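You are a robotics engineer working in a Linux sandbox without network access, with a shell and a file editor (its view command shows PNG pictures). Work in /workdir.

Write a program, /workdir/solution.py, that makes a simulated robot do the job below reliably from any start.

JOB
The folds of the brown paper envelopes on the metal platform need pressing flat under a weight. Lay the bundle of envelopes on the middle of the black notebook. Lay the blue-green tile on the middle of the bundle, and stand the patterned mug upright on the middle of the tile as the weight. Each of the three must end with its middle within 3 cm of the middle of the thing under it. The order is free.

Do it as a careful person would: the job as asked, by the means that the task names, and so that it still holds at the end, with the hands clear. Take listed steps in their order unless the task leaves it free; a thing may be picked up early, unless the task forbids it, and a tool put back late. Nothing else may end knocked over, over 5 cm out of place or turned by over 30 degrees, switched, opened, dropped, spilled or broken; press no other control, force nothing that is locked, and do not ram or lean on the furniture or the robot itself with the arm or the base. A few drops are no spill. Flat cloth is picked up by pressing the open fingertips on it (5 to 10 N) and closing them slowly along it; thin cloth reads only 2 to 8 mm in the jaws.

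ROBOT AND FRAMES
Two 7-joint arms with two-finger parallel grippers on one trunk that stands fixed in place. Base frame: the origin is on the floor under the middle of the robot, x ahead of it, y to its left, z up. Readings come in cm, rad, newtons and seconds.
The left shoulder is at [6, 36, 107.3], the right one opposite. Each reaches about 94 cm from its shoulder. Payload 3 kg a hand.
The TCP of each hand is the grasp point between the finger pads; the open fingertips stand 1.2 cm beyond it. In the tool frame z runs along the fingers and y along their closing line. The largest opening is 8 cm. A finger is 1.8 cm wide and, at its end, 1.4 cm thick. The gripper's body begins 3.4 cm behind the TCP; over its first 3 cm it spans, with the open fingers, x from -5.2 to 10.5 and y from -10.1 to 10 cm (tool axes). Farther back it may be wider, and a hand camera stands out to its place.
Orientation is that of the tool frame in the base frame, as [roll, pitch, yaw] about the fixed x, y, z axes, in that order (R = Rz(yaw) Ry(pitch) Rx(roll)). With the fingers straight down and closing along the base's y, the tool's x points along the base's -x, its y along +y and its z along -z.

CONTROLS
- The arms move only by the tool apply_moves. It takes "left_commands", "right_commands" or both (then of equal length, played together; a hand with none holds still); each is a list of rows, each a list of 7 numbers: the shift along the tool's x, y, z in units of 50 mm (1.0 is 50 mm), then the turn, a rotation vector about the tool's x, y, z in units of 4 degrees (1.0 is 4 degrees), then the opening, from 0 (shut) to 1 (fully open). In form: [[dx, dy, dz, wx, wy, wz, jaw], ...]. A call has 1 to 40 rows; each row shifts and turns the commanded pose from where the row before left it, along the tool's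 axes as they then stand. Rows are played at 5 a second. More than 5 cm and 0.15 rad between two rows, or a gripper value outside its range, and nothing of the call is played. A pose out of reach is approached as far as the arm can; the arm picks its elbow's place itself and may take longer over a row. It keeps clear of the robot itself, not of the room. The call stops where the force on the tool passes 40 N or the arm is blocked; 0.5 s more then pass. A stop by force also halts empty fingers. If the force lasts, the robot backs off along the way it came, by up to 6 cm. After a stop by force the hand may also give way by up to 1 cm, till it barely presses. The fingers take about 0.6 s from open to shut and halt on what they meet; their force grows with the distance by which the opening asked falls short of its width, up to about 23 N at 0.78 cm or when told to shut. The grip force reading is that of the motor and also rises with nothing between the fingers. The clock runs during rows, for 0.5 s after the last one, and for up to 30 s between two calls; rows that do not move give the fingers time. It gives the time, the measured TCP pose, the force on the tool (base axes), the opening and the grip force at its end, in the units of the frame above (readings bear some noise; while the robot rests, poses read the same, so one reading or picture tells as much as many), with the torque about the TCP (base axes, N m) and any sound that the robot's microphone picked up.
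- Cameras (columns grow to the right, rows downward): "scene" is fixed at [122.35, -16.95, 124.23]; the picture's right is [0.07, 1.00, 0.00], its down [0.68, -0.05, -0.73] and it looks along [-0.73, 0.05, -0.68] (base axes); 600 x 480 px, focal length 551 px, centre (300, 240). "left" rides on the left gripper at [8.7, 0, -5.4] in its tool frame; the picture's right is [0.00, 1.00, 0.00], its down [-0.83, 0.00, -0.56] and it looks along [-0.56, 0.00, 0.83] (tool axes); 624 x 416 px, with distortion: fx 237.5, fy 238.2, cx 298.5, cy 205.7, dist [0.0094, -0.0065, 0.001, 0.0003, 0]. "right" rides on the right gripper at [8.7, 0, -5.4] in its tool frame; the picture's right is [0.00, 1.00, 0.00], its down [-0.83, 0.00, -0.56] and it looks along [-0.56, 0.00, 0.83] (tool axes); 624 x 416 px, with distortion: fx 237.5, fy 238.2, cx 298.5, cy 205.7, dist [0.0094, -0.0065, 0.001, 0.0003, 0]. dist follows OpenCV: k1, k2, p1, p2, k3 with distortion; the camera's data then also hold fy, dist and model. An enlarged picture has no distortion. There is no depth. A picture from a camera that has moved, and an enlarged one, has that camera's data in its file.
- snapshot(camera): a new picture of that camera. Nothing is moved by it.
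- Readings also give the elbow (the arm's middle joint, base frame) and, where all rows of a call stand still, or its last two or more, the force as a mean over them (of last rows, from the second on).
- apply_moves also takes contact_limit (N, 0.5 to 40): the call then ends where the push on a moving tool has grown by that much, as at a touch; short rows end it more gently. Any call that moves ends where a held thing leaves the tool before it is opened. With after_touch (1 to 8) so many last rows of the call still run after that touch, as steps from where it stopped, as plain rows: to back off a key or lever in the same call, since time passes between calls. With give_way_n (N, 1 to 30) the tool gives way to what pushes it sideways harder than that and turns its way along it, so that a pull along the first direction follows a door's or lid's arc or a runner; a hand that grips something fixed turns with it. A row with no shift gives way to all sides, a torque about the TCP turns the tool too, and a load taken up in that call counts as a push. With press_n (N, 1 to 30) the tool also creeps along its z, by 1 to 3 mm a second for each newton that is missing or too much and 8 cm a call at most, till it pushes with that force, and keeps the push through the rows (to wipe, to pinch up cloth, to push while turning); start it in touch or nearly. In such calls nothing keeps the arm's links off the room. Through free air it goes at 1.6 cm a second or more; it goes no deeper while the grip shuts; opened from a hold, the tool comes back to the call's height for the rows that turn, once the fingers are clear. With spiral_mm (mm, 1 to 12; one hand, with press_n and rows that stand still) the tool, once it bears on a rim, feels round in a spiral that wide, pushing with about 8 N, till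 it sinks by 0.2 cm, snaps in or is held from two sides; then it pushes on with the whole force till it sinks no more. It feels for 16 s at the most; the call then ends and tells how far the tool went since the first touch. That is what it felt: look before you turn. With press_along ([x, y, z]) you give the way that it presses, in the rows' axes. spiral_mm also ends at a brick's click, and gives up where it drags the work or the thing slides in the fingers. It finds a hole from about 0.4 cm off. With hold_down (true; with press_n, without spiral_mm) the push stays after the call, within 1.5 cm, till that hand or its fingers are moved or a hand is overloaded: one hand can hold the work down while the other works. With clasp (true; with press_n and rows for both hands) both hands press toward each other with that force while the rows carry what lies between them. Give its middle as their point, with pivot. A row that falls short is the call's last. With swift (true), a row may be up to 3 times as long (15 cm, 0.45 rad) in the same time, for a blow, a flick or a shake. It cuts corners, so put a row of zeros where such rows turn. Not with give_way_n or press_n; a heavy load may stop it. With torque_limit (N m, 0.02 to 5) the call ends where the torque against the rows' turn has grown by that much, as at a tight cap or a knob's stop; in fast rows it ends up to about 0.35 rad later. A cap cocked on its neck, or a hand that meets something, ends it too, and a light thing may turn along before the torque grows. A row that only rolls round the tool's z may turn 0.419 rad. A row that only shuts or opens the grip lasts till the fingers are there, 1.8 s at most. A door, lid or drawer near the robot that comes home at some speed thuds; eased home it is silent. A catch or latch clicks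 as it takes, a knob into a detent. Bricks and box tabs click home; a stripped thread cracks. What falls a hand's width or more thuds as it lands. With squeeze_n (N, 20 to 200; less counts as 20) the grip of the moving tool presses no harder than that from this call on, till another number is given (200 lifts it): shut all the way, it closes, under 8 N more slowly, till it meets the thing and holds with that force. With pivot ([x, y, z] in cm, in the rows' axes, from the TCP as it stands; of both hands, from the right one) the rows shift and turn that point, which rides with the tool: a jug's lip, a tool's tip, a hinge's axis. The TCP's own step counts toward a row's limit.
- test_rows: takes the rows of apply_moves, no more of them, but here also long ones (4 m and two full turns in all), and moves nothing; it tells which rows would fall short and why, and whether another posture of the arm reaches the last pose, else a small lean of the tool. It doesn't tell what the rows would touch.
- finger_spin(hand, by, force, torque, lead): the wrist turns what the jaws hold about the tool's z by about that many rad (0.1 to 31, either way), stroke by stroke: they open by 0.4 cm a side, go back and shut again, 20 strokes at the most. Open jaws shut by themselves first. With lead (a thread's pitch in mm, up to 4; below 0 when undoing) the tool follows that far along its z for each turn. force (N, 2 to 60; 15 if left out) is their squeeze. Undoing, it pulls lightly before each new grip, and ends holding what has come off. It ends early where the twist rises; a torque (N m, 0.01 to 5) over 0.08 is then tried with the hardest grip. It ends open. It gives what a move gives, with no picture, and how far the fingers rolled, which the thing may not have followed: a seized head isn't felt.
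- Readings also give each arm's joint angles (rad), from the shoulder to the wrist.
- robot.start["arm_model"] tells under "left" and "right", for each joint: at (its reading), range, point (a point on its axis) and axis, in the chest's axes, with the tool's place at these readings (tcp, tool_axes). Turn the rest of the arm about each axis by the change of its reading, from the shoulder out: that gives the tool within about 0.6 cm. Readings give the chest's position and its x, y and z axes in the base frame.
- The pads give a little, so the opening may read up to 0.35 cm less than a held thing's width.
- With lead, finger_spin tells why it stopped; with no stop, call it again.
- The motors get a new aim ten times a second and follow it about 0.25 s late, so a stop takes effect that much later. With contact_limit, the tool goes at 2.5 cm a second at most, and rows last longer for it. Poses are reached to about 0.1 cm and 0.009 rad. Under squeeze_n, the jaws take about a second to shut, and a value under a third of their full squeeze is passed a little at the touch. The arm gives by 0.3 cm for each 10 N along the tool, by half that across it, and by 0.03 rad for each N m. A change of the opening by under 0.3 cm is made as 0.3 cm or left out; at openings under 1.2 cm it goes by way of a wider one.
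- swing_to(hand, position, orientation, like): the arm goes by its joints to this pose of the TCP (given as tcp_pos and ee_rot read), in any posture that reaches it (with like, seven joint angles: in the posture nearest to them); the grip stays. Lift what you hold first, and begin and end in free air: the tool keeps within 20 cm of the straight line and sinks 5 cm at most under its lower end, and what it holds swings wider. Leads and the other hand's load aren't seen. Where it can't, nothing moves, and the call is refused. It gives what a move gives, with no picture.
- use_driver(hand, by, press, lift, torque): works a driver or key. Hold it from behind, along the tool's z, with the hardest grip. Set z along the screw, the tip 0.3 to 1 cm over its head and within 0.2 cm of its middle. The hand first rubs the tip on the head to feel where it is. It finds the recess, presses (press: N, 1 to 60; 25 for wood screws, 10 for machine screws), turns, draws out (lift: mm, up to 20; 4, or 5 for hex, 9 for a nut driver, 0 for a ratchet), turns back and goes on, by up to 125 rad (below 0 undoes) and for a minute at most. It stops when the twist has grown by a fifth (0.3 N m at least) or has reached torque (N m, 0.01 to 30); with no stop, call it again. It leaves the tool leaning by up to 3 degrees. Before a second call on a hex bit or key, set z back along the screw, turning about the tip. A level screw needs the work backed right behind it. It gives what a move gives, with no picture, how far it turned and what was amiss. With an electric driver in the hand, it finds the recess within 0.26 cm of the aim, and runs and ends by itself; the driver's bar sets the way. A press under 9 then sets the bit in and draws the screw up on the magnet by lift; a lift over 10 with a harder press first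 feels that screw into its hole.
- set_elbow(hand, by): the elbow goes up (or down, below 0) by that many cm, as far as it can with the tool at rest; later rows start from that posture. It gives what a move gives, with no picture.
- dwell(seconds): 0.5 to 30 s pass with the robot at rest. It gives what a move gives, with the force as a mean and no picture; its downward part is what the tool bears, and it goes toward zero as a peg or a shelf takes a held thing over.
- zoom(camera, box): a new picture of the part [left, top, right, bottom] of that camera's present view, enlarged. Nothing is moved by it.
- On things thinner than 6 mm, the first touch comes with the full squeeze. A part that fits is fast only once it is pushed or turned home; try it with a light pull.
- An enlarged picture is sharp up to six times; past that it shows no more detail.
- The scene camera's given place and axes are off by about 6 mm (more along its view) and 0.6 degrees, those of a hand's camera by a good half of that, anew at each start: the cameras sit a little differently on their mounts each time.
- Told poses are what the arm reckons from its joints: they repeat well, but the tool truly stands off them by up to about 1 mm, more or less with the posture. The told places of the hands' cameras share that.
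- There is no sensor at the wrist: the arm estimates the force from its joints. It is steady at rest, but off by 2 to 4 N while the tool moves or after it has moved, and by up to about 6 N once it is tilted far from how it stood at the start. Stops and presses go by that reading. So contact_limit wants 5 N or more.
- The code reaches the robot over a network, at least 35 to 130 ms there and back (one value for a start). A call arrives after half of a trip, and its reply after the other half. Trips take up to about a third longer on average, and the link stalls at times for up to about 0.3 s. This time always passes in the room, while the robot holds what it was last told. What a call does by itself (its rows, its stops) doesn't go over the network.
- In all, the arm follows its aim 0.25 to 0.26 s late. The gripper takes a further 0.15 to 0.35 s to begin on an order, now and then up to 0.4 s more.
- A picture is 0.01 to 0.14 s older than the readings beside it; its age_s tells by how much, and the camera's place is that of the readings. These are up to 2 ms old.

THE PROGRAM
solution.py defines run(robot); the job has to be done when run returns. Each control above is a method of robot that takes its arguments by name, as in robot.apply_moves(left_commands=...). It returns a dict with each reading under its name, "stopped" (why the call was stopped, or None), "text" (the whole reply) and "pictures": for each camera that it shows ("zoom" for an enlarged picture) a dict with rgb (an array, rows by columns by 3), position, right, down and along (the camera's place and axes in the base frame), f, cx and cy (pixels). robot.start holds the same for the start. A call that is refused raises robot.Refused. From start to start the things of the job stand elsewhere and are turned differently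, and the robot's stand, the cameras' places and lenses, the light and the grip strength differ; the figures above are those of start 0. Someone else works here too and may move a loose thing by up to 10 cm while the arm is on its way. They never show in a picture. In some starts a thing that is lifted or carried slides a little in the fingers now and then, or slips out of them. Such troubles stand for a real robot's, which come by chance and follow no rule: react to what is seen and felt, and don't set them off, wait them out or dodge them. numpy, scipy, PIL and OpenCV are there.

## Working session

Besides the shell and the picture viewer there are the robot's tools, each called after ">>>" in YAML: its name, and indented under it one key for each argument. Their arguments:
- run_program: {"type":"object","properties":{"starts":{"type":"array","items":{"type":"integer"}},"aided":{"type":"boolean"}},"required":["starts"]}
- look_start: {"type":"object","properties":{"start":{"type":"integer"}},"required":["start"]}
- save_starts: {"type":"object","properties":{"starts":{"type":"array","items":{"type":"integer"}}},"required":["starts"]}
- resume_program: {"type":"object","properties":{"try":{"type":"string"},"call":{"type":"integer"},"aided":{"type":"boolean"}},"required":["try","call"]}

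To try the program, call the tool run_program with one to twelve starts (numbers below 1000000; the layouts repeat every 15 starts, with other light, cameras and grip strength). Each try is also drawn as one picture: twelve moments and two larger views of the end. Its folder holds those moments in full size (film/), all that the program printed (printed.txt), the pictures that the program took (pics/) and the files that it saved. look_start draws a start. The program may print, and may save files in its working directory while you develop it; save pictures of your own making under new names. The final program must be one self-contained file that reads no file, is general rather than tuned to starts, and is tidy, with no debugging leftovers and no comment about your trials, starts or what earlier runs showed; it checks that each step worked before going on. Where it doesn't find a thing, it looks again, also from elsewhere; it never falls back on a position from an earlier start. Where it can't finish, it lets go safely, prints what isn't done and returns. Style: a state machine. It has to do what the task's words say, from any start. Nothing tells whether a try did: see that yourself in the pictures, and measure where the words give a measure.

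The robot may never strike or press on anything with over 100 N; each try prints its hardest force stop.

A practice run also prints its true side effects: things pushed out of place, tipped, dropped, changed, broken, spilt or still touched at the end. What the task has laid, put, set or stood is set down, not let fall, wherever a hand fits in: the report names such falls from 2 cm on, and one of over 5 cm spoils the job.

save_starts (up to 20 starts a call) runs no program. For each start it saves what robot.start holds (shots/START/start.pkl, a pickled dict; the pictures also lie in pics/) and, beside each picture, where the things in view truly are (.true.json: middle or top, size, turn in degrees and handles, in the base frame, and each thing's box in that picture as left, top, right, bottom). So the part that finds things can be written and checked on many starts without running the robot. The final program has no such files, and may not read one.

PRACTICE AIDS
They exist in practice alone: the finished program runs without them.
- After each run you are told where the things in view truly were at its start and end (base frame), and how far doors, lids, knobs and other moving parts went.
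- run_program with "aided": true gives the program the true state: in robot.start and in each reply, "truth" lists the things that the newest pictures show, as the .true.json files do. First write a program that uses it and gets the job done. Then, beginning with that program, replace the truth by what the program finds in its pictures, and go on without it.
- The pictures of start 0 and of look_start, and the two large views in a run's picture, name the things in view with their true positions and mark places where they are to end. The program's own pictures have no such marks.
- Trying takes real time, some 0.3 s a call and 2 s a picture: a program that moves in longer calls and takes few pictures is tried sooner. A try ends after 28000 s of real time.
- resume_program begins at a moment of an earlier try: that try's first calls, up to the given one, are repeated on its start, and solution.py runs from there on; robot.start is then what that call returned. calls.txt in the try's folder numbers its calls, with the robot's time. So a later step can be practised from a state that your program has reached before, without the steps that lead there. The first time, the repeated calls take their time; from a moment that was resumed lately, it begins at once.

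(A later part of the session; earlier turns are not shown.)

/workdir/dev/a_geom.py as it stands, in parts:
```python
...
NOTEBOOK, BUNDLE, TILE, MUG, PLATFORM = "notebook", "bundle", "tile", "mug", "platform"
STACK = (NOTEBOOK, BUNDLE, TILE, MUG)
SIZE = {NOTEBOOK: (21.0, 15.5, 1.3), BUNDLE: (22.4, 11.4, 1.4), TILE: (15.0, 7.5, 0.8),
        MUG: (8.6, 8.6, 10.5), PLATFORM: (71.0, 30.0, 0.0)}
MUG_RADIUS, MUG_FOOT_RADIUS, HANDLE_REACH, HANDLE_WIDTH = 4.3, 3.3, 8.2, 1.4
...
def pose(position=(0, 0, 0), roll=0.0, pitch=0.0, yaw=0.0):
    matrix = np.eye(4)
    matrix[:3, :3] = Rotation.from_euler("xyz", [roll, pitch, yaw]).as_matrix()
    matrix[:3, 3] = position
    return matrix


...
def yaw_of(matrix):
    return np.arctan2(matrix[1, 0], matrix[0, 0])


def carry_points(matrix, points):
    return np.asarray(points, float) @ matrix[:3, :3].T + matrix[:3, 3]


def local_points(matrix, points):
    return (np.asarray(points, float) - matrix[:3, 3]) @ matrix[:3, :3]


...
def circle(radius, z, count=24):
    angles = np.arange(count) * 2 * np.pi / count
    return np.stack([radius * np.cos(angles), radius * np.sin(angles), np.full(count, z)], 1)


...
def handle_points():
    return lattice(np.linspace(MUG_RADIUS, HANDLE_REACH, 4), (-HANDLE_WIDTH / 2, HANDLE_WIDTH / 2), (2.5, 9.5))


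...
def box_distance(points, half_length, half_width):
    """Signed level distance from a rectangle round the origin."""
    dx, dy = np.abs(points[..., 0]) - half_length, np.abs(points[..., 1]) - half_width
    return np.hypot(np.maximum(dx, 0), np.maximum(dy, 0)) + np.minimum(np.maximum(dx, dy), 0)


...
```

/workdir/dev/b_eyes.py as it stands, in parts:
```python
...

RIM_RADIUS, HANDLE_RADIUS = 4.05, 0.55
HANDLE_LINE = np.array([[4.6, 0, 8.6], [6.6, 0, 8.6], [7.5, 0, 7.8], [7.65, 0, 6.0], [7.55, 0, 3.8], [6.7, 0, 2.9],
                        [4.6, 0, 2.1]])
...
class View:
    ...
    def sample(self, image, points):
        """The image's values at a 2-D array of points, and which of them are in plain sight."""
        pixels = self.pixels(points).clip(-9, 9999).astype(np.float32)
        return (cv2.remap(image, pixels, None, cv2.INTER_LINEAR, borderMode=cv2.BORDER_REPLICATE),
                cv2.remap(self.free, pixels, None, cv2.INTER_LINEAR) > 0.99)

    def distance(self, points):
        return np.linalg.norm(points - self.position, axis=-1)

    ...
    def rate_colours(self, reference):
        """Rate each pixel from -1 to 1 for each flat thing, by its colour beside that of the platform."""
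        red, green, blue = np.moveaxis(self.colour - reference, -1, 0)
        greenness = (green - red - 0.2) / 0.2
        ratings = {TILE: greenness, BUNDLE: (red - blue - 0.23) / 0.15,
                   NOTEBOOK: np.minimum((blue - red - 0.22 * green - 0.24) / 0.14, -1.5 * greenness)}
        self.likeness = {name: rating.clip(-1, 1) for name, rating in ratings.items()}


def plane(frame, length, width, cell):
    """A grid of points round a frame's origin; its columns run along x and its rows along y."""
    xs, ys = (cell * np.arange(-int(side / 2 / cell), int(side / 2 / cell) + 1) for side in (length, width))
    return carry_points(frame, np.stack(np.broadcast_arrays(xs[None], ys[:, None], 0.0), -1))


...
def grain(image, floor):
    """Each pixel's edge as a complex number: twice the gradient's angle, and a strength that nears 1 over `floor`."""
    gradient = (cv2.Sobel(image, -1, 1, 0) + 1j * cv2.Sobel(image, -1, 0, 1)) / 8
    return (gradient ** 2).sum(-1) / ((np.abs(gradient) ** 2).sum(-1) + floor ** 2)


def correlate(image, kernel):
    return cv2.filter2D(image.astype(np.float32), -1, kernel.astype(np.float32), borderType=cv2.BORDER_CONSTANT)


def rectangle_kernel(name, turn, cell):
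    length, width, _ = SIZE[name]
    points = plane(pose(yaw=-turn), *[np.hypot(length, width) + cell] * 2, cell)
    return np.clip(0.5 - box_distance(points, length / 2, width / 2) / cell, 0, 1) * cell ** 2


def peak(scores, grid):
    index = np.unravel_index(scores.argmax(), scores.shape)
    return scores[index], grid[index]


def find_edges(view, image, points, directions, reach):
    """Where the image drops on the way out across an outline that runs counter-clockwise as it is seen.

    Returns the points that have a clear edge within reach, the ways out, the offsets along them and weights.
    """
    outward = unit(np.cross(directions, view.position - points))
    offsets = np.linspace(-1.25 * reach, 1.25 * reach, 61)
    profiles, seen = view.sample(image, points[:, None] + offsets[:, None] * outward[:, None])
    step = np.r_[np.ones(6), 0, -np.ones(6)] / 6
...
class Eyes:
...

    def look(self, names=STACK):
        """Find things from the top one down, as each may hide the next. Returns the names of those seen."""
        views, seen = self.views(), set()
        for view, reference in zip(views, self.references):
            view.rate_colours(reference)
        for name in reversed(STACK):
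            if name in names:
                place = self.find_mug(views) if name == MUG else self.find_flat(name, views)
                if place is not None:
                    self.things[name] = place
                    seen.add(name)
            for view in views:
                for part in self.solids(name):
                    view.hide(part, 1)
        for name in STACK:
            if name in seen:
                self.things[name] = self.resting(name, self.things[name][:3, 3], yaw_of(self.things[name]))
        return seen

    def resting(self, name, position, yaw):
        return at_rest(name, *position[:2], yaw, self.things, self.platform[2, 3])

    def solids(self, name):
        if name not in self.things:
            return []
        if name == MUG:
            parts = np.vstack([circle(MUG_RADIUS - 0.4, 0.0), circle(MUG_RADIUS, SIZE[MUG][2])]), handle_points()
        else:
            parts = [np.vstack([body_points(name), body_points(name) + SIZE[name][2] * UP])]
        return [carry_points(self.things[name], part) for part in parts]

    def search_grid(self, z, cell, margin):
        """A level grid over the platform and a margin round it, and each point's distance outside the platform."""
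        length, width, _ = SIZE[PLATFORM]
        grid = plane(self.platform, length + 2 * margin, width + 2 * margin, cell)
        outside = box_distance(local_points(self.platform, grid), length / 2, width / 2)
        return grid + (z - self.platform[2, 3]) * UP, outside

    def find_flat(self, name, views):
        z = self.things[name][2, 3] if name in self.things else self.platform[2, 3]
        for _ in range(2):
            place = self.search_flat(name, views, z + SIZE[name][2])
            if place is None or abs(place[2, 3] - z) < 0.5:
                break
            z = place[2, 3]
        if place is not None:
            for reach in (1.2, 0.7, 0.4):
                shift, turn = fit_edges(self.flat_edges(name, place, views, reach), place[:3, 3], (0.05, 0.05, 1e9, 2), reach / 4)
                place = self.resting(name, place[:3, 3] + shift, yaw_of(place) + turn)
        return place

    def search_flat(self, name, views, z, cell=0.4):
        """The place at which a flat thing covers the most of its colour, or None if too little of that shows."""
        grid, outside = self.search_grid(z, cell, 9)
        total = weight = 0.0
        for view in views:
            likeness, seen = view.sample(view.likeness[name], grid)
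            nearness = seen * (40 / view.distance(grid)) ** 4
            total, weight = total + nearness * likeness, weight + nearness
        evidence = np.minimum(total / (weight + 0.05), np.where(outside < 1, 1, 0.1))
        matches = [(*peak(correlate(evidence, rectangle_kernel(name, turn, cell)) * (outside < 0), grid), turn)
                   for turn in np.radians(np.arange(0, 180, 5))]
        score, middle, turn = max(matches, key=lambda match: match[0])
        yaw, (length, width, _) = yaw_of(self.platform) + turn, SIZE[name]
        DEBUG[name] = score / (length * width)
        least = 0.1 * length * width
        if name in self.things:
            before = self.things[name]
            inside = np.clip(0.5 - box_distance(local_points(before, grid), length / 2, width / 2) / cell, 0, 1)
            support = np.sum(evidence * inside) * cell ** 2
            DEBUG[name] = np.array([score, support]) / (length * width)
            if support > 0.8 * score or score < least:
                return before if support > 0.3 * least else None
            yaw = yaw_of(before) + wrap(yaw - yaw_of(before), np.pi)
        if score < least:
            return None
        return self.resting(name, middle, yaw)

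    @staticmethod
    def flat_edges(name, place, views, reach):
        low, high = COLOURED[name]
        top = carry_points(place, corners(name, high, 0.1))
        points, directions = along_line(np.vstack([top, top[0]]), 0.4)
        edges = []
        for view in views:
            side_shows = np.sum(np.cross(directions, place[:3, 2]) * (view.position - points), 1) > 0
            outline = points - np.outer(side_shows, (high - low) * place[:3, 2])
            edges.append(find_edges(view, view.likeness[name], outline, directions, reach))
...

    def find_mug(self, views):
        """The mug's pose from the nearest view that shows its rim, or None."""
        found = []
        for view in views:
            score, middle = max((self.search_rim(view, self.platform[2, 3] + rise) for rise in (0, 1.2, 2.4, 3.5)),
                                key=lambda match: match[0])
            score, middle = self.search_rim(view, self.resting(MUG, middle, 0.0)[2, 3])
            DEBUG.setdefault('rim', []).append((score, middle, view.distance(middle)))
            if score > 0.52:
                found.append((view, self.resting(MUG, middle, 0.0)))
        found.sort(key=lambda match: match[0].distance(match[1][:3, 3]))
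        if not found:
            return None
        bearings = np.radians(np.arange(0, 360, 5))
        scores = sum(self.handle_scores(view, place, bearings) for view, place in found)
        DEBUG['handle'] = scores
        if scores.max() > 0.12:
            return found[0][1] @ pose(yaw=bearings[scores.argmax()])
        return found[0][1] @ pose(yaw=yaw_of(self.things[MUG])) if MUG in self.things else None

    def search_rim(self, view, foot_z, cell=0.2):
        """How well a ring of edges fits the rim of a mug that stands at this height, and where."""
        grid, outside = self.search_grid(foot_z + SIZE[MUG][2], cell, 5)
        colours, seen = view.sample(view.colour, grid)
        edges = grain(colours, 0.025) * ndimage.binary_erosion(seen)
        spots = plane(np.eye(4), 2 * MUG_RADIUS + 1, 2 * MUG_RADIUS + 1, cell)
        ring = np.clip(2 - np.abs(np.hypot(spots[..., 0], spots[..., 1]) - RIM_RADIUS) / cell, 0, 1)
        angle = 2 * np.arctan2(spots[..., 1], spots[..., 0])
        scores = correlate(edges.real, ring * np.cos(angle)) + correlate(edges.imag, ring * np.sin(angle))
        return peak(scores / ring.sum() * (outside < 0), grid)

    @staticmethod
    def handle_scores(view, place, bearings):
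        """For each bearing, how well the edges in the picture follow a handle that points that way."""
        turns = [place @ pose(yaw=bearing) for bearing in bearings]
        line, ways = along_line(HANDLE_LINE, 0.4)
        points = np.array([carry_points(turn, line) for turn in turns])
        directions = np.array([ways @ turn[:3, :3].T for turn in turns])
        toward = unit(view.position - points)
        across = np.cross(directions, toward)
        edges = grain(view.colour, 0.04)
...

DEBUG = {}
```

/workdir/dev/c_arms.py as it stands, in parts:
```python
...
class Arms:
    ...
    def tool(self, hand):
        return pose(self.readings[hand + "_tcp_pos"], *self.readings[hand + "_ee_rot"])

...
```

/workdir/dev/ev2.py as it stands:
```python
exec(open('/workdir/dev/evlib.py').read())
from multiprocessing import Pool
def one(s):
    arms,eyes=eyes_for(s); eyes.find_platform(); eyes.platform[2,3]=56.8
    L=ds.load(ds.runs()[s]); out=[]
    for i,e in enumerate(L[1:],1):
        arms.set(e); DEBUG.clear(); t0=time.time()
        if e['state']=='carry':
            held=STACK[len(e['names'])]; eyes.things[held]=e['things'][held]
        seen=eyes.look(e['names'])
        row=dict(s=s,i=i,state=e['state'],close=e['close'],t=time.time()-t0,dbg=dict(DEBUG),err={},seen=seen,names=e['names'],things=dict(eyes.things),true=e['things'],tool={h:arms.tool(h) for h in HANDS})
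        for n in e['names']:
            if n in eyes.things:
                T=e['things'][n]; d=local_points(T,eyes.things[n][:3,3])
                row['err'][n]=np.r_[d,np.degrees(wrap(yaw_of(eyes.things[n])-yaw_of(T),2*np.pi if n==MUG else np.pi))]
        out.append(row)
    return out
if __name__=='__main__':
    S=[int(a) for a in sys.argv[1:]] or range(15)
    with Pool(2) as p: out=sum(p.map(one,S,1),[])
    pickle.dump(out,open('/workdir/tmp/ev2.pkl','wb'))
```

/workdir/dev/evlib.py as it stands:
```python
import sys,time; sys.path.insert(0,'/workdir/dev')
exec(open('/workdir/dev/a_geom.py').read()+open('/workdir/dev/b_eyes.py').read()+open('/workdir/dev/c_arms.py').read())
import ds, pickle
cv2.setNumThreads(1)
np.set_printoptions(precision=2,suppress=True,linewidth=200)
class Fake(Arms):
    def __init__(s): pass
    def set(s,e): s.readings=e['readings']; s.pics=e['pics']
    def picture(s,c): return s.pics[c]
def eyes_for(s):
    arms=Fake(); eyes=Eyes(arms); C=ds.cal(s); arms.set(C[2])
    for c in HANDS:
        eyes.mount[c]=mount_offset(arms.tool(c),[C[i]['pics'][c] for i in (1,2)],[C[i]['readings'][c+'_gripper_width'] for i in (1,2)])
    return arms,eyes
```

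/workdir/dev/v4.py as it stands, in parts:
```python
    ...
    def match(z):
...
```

View /workdir/tmp/m2.png

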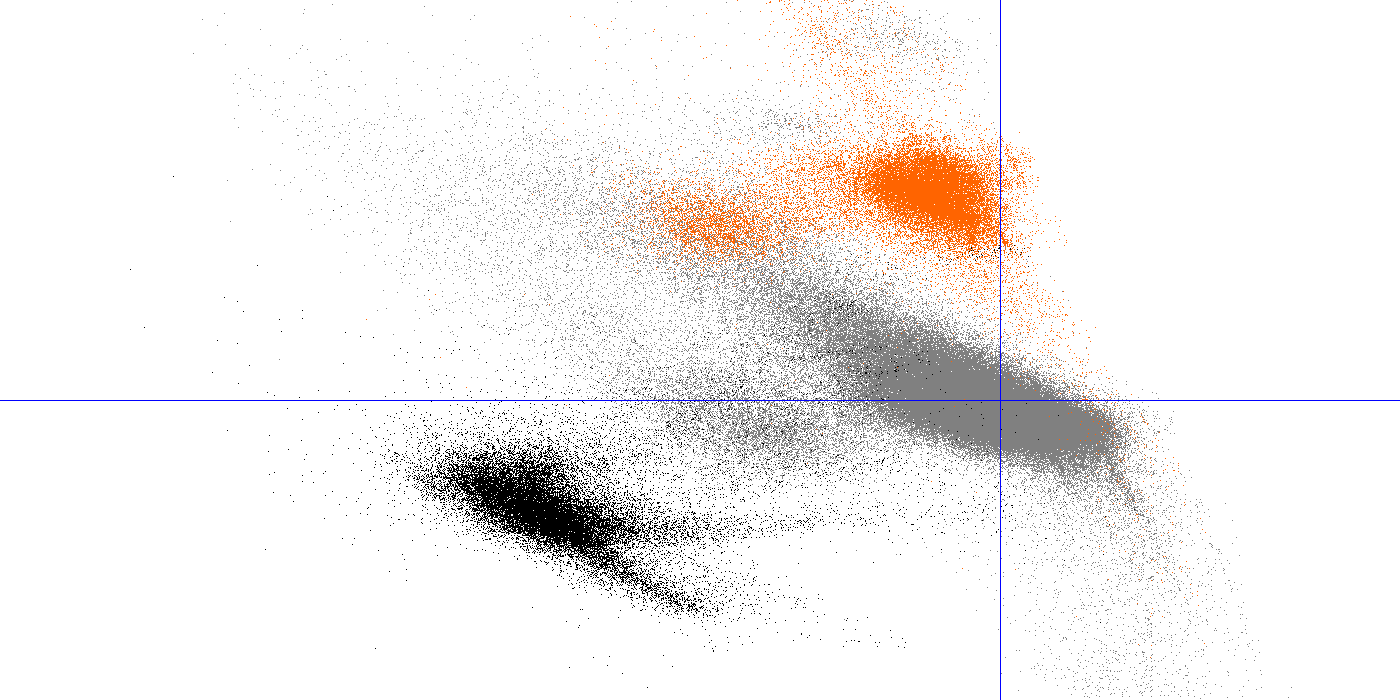

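```bash
cd /workdir && python3 - <<'E'
s=open('dev/b_eyes.py').read()
s=s.replace("BUNDLE: (red - blue - 0.23) / 0.15,","BUNDLE: (red - blue + 0.2 * np.maximum(green, -0.4) - 0.14) / 0.13,")
old=s[s.index("    def find_mug(self, views):"):s.index("DEBUG = {}")]
new='''    def find_mug(self, views):
        """The mug's pose from the nearest view that shows its rim, or None."""
        found = []
        for view in views:
            _, middle = max((self.search_rim(view, self.platform[2, 3] + rise) for rise in (0, 1.2, 2.4, 3.5)),
                            key=lambda match: match[0])
            score, middle = self.search_rim(view, self.resting(MUG, middle, 0.0)[2, 3])
            DEBUG.setdefault('rim', []).append((score, middle, view.distance(middle)))
            if score > 0.5:
                found.append((view, self.resting(MUG, middle, 0.0)))
        if not found:
            return None
        _, place = min(found, key=lambda match: match[0].distance(match[1][:3, 3]))
        bearings = np.radians(np.arange(0, 360, 5))
        DEBUG['each'] = [(self.handle_scores(*match, bearings), local_points(match[1], match[0].position)) for match in found]
        scores = sum(d[0] for d in DEBUG['each'])
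        DEBUG['handle'] = scores
        if scores.max() > 0.5:
            return place @ pose(yaw=bearings[scores.argmax()])
        return place @ pose(yaw=yaw_of(self.things[MUG])) if MUG in self.things else None

    @staticmethod
    def edges_without_ribs(view, grid, cell):
        """The edges on a grid whose rows run along the platform, less those that run on along a row."""
        colours, seen = view.sample(view.colour, grid)
        edges, seen = grain(colours, 0.025), ndimage.binary_erosion(seen)
        ribs = ndimage.median_filter(np.minimum(edges.real, 0), (1, int(12 / cell)))
        return (edges - ribs) * seen, seen

    def search_rim(self, view, foot_z, cell=0.2):
        """How well a ring of edges fits the rim of a mug that stands at this height, and where."""
        grid, outside = self.search_grid(foot_z + SIZE[MUG][2], cell, 5)
        colours, seen = view.sample(view.colour, grid)
        edges = grain(colours, 0.025) * ndimage.binary_erosion(seen)
        spots = plane(np.eye(4), 2 * MUG_RADIUS + 1, 2 * MUG_RADIUS + 1, cell)
        ring = np.clip(2 - np.abs(np.hypot(spots[..., 0], spots[..., 1]) - RIM_RADIUS) / cell, 0, 1)
        angle = 2 * np.arctan2(spots[..., 1], spots[..., 0])
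        scores = correlate(edges.real, ring * np.cos(angle)) + correlate(edges.imag, ring * np.sin(angle))
        return peak(scores / ring.sum() * (outside < 0), grid)

    def handle_scores(self, view, place, bearings, cell=0.15):
        """For each bearing, how well the edges in the picture follow the outline of a handle that points that way."""
        frame = pose(carry_points(place, (0, 0, HANDLE_LINE[0, 2])), yaw=yaw_of(self.platform))
        grid, eye = plane(frame, 30, 30, cell), local_points(frame, view.position)
        edges, seen = self.edges_without_ribs(view, grid, cell)

        def silhouette(parts):
            mask = np.zeros(seen.shape, np.float32)
            for part in parts:
                own = local_points(frame, part)
                cells = (eye + (own - eye) * eye[2] / (eye[2] - own[:, 2:]))[:, :2] / cell + len(mask) // 2
                cv2.fillConvexPoly(mask, cv2.convexHull(cells.round().astype(np.int32)), 1)
            return mask

        seen &= ndimage.maximum_filter(silhouette([carry_points(place, MUG_BODY)]), 5) == 0
        scores = []
        for bearing in bearings:
            mask = silhouette(carry_points(place @ pose(yaw=bearing), HANDLE_PIECES))
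            outline = grain(cv2.GaussianBlur(mask, (0, 0), 0.7)[..., None], 0.3) * seen
            length = np.abs(outline).sum() * cell
            scores.append(((edges * outline.conj()).real.sum() * cell - 0.1 * length) / np.sqrt(length + 4))
        return np.array(scores)


'''
s=s.replace(old,new)
s=s.replace("WRIST =",'''HANDLE_PIECES = np.array([(HANDLE_LINE[i:i + 2, None] + 0.52 * BALL).reshape(-1, 3) for i in range(len(HANDLE_LINE) - 1)])
MUG_BODY = np.vstack([circle(MUG_RADIUS - 0.5, 0.0), circle(MUG_RADIUS, SIZE[MUG][2])])
WRIST =''').replace("RIM_RADIUS, HANDLE_RADIUS = 4.05, 0.55","RIM_RADIUS = 4.05\nBALL = np.vstack([circle(np.cos(a), np.sin(a), 12) for a in np.radians([-90, -60, -30, 0, 30, 60, 90])])")
s=s.replace("parts = np.vstack([circle(MUG_RADIUS - 0.4, 0.0), circle(MUG_RADIUS, SIZE[MUG][2])]), handle_points()","parts = [MUG_BODY, *HANDLE_PIECES]")
old=s[s.index("        total = weight = 0.0"):s.index("        matches = [(")]
new='''        samples = [view.sample(view.likeness[name], grid) for view in views]
        seen = np.any([seen for _, seen in samples], 0)
        evidence = seen * np.max([np.where(seen, likeness, -1) for likeness, seen in samples], 0)
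        evidence = np.minimum(evidence, np.where(outside < 1, 1, 0.1))
'''
s=s.replace(old,new)
old=s[s.index("        yaw, (length, width, _) ="):s.index("    @staticmethod\n    def flat_edges")]
new='''        length, width, _ = SIZE[name]

        def share(image, place):
            inside = np.clip(0.5 - box_distance(local_points(place, grid), length / 2, width / 2) / cell, 0, 1)
            return np.sum(image * inside) * cell ** 2 / (length * width)

        best, before = pose(middle, yaw=yaw_of(self.platform) + turn), self.things.get(name)
        score = share(evidence, best)
        clear = score > max(0.1, 0.4 * share(seen, best))
        DEBUG[name] = np.array([score, share(seen, best)] + ([] if before is None else [share(evidence, before), share(seen, before)]))
        if before is not None:
            support = share(evidence, before)
            if not clear or score - support < max(0.08, 0.2 * score):
                return before if support > max(0.03, 0.2 * share(seen, before)) else None
            best = best @ pose(yaw=np.pi * (best[:3, 0] @ before[:3, 0] < 0))
        return self.resting(name, middle, yaw_of(best)) if clear else None

'''
s=s.replace(old,new)
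s=s.replace("def look(self, names=STACK):","def look(self, names=STACK, closely=STACK):").replace("self.find_flat(name, views)","self.find_flat(name, views, name in closely)").replace("def find_flat(self, name, views):","def find_flat(self, name, views, closely):")
s=s.replace("        if place is not None:\n            for reach","        if place is not None and (closely or place is not self.things.get(name)):\n            for reach")
open('dev/b_eyes.py','w').write(s)
s=open('dev/ev2.py').read()
s=s.replace("        seen=eyes.look(e['names'])","""        closely=STACK if e['state']=='survey' else ()
        if e['state']=='approach':
            m=np.mean([arms.tool(h)[:2,3] for h in e['close']],0)
            closely=[min(STACK[1:],key=lambda n:np.hypot(*(e['things'][n][:2,3]-m))-3*(n==MUG))]
        seen=eyes.look(e['names'],closely)""")
open('dev/ev2.py','w').write(s)
E
export OMP_NUM_THREADS=1 OPENBLAS_NUM_THREADS=1; python3 dev/ev3.py; python3 dev/rep3.py | egrep "bias|^t |^r "; python3 dev/ev2.py && python3 dev/rep2.py 0.7 bundle tile notebook | head -70
```

```text
('bias', 0) -0.02
('bias', 1) -0.03
('bias', 2) -0.05
t [-0. -0. -0.] [0.09 0.1  0.09] [0.2  0.26 0.23]
r [-0.11  0.03  0.01] [0.21 0.19 0.26] [0.76 0.44 0.47]
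time 0.439182883486895
notebook survey    seen  73/ 73 mean [-0.04 -0.06  0.    0.05] sd [0.2  0.24 0.   1.07] max [0.77 0.54 0.   3.6 ]
notebook approach  seen 202/226 mean [-0.04 -0.06  0.   -0.  ] sd [0.19 0.25 0.   1.02] max [0.77 0.54 0.   3.6 ]
notebook carry     seen 106/122 mean [-0.04 -0.03  0.   -0.02] sd [0.19 0.24 0.   1.05] max [0.77 0.54 0.   3.6 ]
bundle   survey    seen  73/ 73 mean [-0.07 -0.07  0.   -0.16] sd [0.13 0.15 0.   0.57] max [0.42 0.54 0.   1.86]
bundle   target    seen  79/ 79 mean [0.03 0.01 0.   0.2 ] sd [0.24 0.43 0.   0.56] max [1.27 3.62 0.   1.34]
bundle   approach  seen 147/147 mean [-0.06 -0.07  0.   -0.25] sd [0.12 0.13 0.   0.65] max [0.27 0.36 0.   1.86]
bundle   carry     seen  87/ 87 mean [-0.09 -0.07  0.   -0.27] sd [0.21 0.13 0.   0.63] max [1.74 0.36 0.   1.86]
tile     survey    seen  73/ 73 mean [-0.03 -0.04 -0.    0.03] sd [0.12 0.14 0.   0.51] max [0.29 0.33 0.01 2.22]
tile     target    seen  87/ 87 mean [-0.02  0.   -0.    0.  ] sd [0.09 0.1  0.01 0.34] max [0.27 0.32 0.03 0.9 ]
tile     approach  seen 131/139 mean [-0.04 -0.04  0.   -0.01] sd [0.09 0.15 0.   0.47] max [0.27 0.33 0.   1.46]
tile     carry     seen  25/ 25 mean [-0.02 -0.07  0.   -0.12] sd [0.09 0.12 0.   0.55] max [0.17 0.24 0.   1.46]
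mug      survey    seen  63/ 73 mean [ 0.1   0.02  0.   60.98] sd [ 0.13  0.17  0.   77.39] max [  0.41   0.35   0.   121.  ]
mug      target    seen  59/ 60 mean [ 0.12  0.04  0.   33.59] sd [ 0.16  0.19  0.   89.59] max [  0.41   0.44   0.   133.  ]
mug      approach  seen  92/166 mean [-0.03  0.38  0.   85.34] sd [ 0.35  0.48  0.   58.42] max [  1.56   1.8    0.   133.  ]
ERR  0 4 approach T bundle [ 1.02  3.62  0.   -0.85] [0.84 0.91 0.52 0.98] 
ERR  3 4 approach T bundle [1.27 0.79 0.   0.41] [0.37 0.78 0.08 0.64] 
ERR  6 27 carry   bundle [-1.74 -0.12  0.    0.24] [0.37 0.46 0.29 0.46] 
ERR  13 19 survey   notebook [-0.77 -0.19  0.    3.28] [0.11 0.21 0.08 0.21] 
ERR  13 20 approach   notebook [-0.77 -0.19  0.    3.28] [0.06 0.15 0.06 0.15] 
ERR  13 21 approach   notebook [-0.77 -0.19  0.    3.28] [0.07 0.15 0.07 0.15] 
ERR  13 22 approach   notebook [-0.77 -0.19  0.    3.28] [0.05 0.14 0.05 0.14] 
ERR  13 23 approach   notebook [-0.77 -0.19  0.    3.28] [0.06 0.14 0.06 0.14] 
ERR  13 24 carry   notebook [-0.77 -0.19  0.    3.28] [0.05 0.14 0.05 0.14] 
```

```bash
cd /workdir/dev; ls -la; wc -l *.py; cat a_geom.py
```

```text
total 184
drwxr-xr-x 2 agent agent  4096 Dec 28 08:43 .
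drwxr-xr-x 8 agent agent  4096 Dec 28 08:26 ..
-rw-r--r-- 1 agent agent  7898 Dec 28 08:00 a_geom.py
-rw-r--r-- 1 agent agent  1447 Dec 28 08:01 b_aided.py
-rw-r--r-- 1 agent agent 20164 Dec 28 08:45 b_eyes.py
-rw-r--r-- 1 agent agent   146 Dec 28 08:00 build_aided.sh
-rw-r--r-- 1 agent agent  5203 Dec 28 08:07 c_arms.py
-rw-r--r-- 1 agent agent  8666 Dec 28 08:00 d_plan.py
-rw-r--r-- 1 agent agent   334 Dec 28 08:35 ds.py
-rw-r--r-- 1 agent agent  1633 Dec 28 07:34 e1.py
-rw-r--r-- 1 agent agent   524 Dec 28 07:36 e2.py
-rw-r--r-- 1 agent agent   623 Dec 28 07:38 e3.py
-rw-r--r-- 1 agent agent   912 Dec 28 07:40 e4.py
-rw-r--r-- 1 agent agent  1522 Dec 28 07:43 e5.py
-rw-r--r-- 1 agent agent  1528 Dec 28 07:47 e6.py
-rw-r--r-- 1 agent agent  1838 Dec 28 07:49 e7.py
-rw-r--r-- 1 agent agent  1263 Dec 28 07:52 e8.py
-rw-r--r-- 1 agent agent 12508 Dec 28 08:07 e_job.py
-rw-r--r-- 1 agent agent  1690 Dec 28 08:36 ev0.py
-rw-r--r-- 1 agent agent   762 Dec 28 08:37 ev1.py
-rw-r--r-- 1 agent agent  1366 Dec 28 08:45 ev2.py
-rw-r--r-- 1 agent agent  1449 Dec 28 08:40 ev3.py
-rw-r--r-- 1 agent agent  2362 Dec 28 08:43 ev4.py
-rw-r--r-- 1 agent agent   671 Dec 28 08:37 evlib.py
-rw-r--r-- 1 agent agent  2684 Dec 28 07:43 lib0.py
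-rw-r--r-- 1 agent agent  1460 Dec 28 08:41 rep2.py
-rw-r--r-- 1 agent agent  1640 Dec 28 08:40 rep3.py
-rw-r--r-- 1 agent agent  1069 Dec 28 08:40 show.py
-rw-r--r-- 1 agent agent  2033 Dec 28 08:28 v1.py
-rw-r--r-- 1 agent agent   815 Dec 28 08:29 v2.py
-rw-r--r-- 1 agent agent  1991 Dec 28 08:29 v3.py
-rw-r--r-- 1 agent agent  1834 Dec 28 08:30 v4.py
-rw-r--r-- 1 agent agent   729 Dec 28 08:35 v5.py
-rw-r--r-- 1 agent agent   995 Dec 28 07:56 vz.py
-rw-r--r-- 1 agent agent  2648 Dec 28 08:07 z_debug.py
  196 a_geom.py
   29 b_aided.py
  384 b_eyes.py
  112 c_arms.py
  178 d_plan.py
    5 ds.py
   34 e1.py
   12 e2.py
   15 e3.py
   20 e4.py
   31 e5.py
   30 e6.py
   38 e7.py
   26 e8.py
  276 e_job.py
   26 ev0.py
   13 ev1.py
   25 ev2.py
   26 ev3.py
   36 ev4.py
   14 evlib.py
   47 lib0.py
   21 rep2.py
   26 rep3.py
   19 show.py
   35 v1.py
   19 v2.py
   42 v3.py
   35 v4.py
   13 v5.py
   20 vz.py
   46 z_debug.py
 1849 total
"""Stack the envelope bundle, the tile and the mug on the notebook.

The bundle is wider than the jaws, so both hands carry it by two opposite
corners. The tile is gripped across its width and the mug by its rim. Every
step is chosen from what the cameras show, so a step that failed is redone.

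Lengths are in cm and angles in rad. A pose is a 4 x 4 matrix in the base
frame. A thing's own frame lies in the middle of its underside, with x along
its length (for the mug: toward its handle).
"""
import itertools
from dataclasses import dataclass, field

import cv2
import numpy as np
from scipy import ndimage, optimize
from scipy.spatial.transform import Rotation

NOTEBOOK, BUNDLE, TILE, MUG, PLATFORM = "notebook", "bundle", "tile", "mug", "platform"
STACK = (NOTEBOOK, BUNDLE, TILE, MUG)
SIZE = {NOTEBOOK: (21.0, 15.5, 1.3), BUNDLE: (22.4, 11.4, 1.4), TILE: (15.0, 7.5, 0.8),
        MUG: (8.6, 8.6, 10.5), PLATFORM: (71.0, 30.0, 0.0)}
MUG_RADIUS, MUG_FOOT_RADIUS, HANDLE_REACH, HANDLE_WIDTH = 4.3, 3.3, 8.2, 1.4

HANDS = ("left", "right")
SIDE = {"left": 1, "right": -1}
SHOULDER = {hand: np.array([6.0, 36.0 * SIDE[hand], 107.3]) for hand in HANDS}
ARM_SPAN, WRIST_BACK, WRIST_OFFSET = 71.9, 20.7, 8.8
JAW_MAX, TIP, FINGER_HALF_WIDTH = 8.0, 1.2, 0.9
UP = np.array([0.0, 0.0, 1.0])


# ---------------------------------------------------------------- geometry

def wrap(angle, period=2 * np.pi):
    return (angle + period / 2) % period - period / 2


def pose(position=(0, 0, 0), roll=0.0, pitch=0.0, yaw=0.0):
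    matrix = np.eye(4)
    matrix[:3, :3] = Rotation.from_euler("xyz", [roll, pitch, yaw]).as_matrix()
    matrix[:3, 3] = position
    return matrix


def tool_down(position, heading, lean=0.0, roll=0.0):
    """Fingers down, the camera toward `heading`, the wrist leaning that way by `lean`."""
    return pose(position, np.pi + roll, lean, heading)


def shifted(matrix, shift):
    moved = matrix.copy()
    moved[:3, 3] += shift
    return moved


def yaw_of(matrix):
    return np.arctan2(matrix[1, 0], matrix[0, 0])


def carry_points(matrix, points):
    return np.asarray(points, float) @ matrix[:3, :3].T + matrix[:3, 3]


def local_points(matrix, points):
    return (np.asarray(points, float) - matrix[:3, 3]) @ matrix[:3, :3]


def turn_between(start, end):
    """The turn from one pose to another, as a rotation vector in the first one's axes."""
    return Rotation.from_matrix(start[:3, :3].T @ end[:3, :3]).as_rotvec()


def blend(start, end, share):
    matrix = shifted(start, share * (end[:3, 3] - start[:3, 3]))
    matrix[:3, :3] = start[:3, :3] @ Rotation.from_rotvec(share * turn_between(start, end)).as_matrix()
    return matrix


def apart(first, second):
    """Level distance between two poses."""
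    return float(np.hypot(*(first[:2, 3] - second[:2, 3])))


def lattice(xs, ys, zs):
    return np.array(list(itertools.product(xs, ys, zs)), float)


def circle(radius, z, count=24):
    angles = np.arange(count) * 2 * np.pi / count
    return np.stack([radius * np.cos(angles), radius * np.sin(angles), np.full(count, z)], 1)


def corners(name, z=0.0, inset=0.0):
    """Corners of a flat thing in its own frame, counter-clockwise."""
    half = np.array(SIZE[name][:2]) / 2 - inset
    return np.array([[sx * half[0], sy * half[1], z] for sx, sy in ((1, 1), (-1, 1), (-1, -1), (1, -1))])


def footprint(name, inset=0.0):
    return circle(MUG_FOOT_RADIUS - inset, 0.0, 12) if name == MUG else corners(name, 0.0, inset)


def handle_points():
    return lattice(np.linspace(MUG_RADIUS, HANDLE_REACH, 4), (-HANDLE_WIDTH / 2, HANDLE_WIDTH / 2), (2.5, 9.5))


def body_points(name):
    """Points along the lower outline of a thing, in its own frame."""
    if name == MUG:
        return np.vstack([circle(MUG_FOOT_RADIUS + 0.3, 0.0), circle(MUG_RADIUS, 3.0), handle_points()])
    ends = corners(name)
    return np.vstack([np.linspace(a, b, 12, endpoint=False) for a, b in zip(ends, np.roll(ends, -1, 0))])


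def box_distance(points, half_length, half_width):
    """Signed level distance from a rectangle round the origin."""
    dx, dy = np.abs(points[..., 0]) - half_length, np.abs(points[..., 1]) - half_width
    return np.hypot(np.maximum(dx, 0), np.maximum(dy, 0)) + np.minimum(np.maximum(dx, dy), 0)


def clearance(points, things):
    """Least level distance from the things, of those points that are low enough to meet them."""
    least = np.inf
    for name, place in things.items():
        length, width, height = SIZE[name]
        own = local_points(place, points)
        own = own[own[:, 2] < (height + 1.0 if name == MUG else height - 0.05)]
        if not len(own):
            continue
        if name == MUG:
            handle = box_distance(own - [HANDLE_REACH / 2, 0, 0], HANDLE_REACH / 2, HANDLE_WIDTH)
            distance = np.minimum(np.hypot(own[:, 0], own[:, 1]) - MUG_RADIUS, handle) - 0.5
        else:
            distance = box_distance(own, length / 2, width / 2)
        least = min(least, float(distance.min()))
    return least


def overlap(name, place, under, under_place):
    """The level polygon in which one thing lies over another; empty if it does not."""
    upper = carry_points(place, footprint(name, 0.5))[:, :2].astype(np.float32)
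    lower = carry_points(under_place, footprint(under))[:, :2].astype(np.float32)
    area, polygon = cv2.intersectConvexConvex(upper, lower)
    return polygon.reshape(-1, 2).astype(float) if area > 0 else np.zeros((0, 2))


def at_rest(name, x, y, yaw, things, platform_z):
    """The pose in which a thing rests at (x, y, yaw) on the platform and the things below it."""
    level = pose((x, y, platform_z), yaw=yaw)
    props = [carry_points(level, footprint(name))]
    for under in STACK[:STACK.index(name)]:
        if under in things:
            spots = overlap(name, level, under, things[under])
            normal, top = things[under][:3, 2], carry_points(things[under], [0, 0, SIZE[under][2]])
            props.append(np.column_stack([spots, top[2] - (spots - top[:2]) @ normal[:2] / normal[2]]))
    props = local_points(level, np.vstack(props))
    if props[:, 2].max() < 0.1:
        return level
    planes = np.column_stack([np.ones(len(props)), props[:, :2]])
    lowest = optimize.linprog([1, 0, 0], A_ub=-planes, b_ub=-props[:, 2], bounds=(None, None))
    height, slope_x, slope_y = lowest.x
    return level @ pose((0, 0, height), roll=np.arctan(slope_y), pitch=-np.arctan(slope_x))


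def finger_points(opening, side):
    """Points on one finger in the tool frame; it thickens toward the gripper's body."""
    return np.array([[x, side * (opening / 2 + share * (1.4 + 0.35 * (TIP - z))), z]
                     for x in (-FINGER_HALF_WIDTH, 0, FINGER_HALF_WIDTH)
                     for share in (0, 0.5, 1) for z in (TIP, 0.6, 0.0, -1.0, -2.2, -3.4)])


GRIPPER_BODY = lattice(np.linspace(-3.2, 3.2, 5), np.linspace(-10.2, 10.2, 13), (-3.4, -7.0, -10.0))
GRIPPER_CAMERA = lattice(np.linspace(-5.3, 10.7, 10), (-2.2, 0, 2.2), (-3.4, -7.5))


def hand_points(opening):
    return np.vstack([finger_points(opening, 1), finger_points(opening, -1), GRIPPER_BODY, GRIPPER_CAMERA])


def easy_heading(hand, position):
    """The tool's heading at which the last wrist joint is in the middle of its range."""
    out = position - SHOULDER[hand]
    return np.arctan2(out[1], out[0]) + np.pi - SIDE[hand] * np.pi / 4


def reach_margin(hand, tool):
    """About how many cm a tool pose lies inside the arm's range."""
    to_shoulder = SHOULDER[hand] - (tool[:3, 3] - WRIST_BACK * tool[:3, 2])
    along = to_shoulder @ tool[:3, 2]
    across = np.linalg.norm(to_shoulder - along * tool[:3, 2])
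    stretch = ARM_SPAN - np.hypot(across - WRIST_OFFSET, along)
    twist = np.radians(145) - abs(wrap(yaw_of(tool) - easy_heading(hand, tool[:3, 3])))
    crowding = np.hypot(*to_shoulder[:2]) - 22.0
    return min(stretch, 10 * twist, crowding)
```

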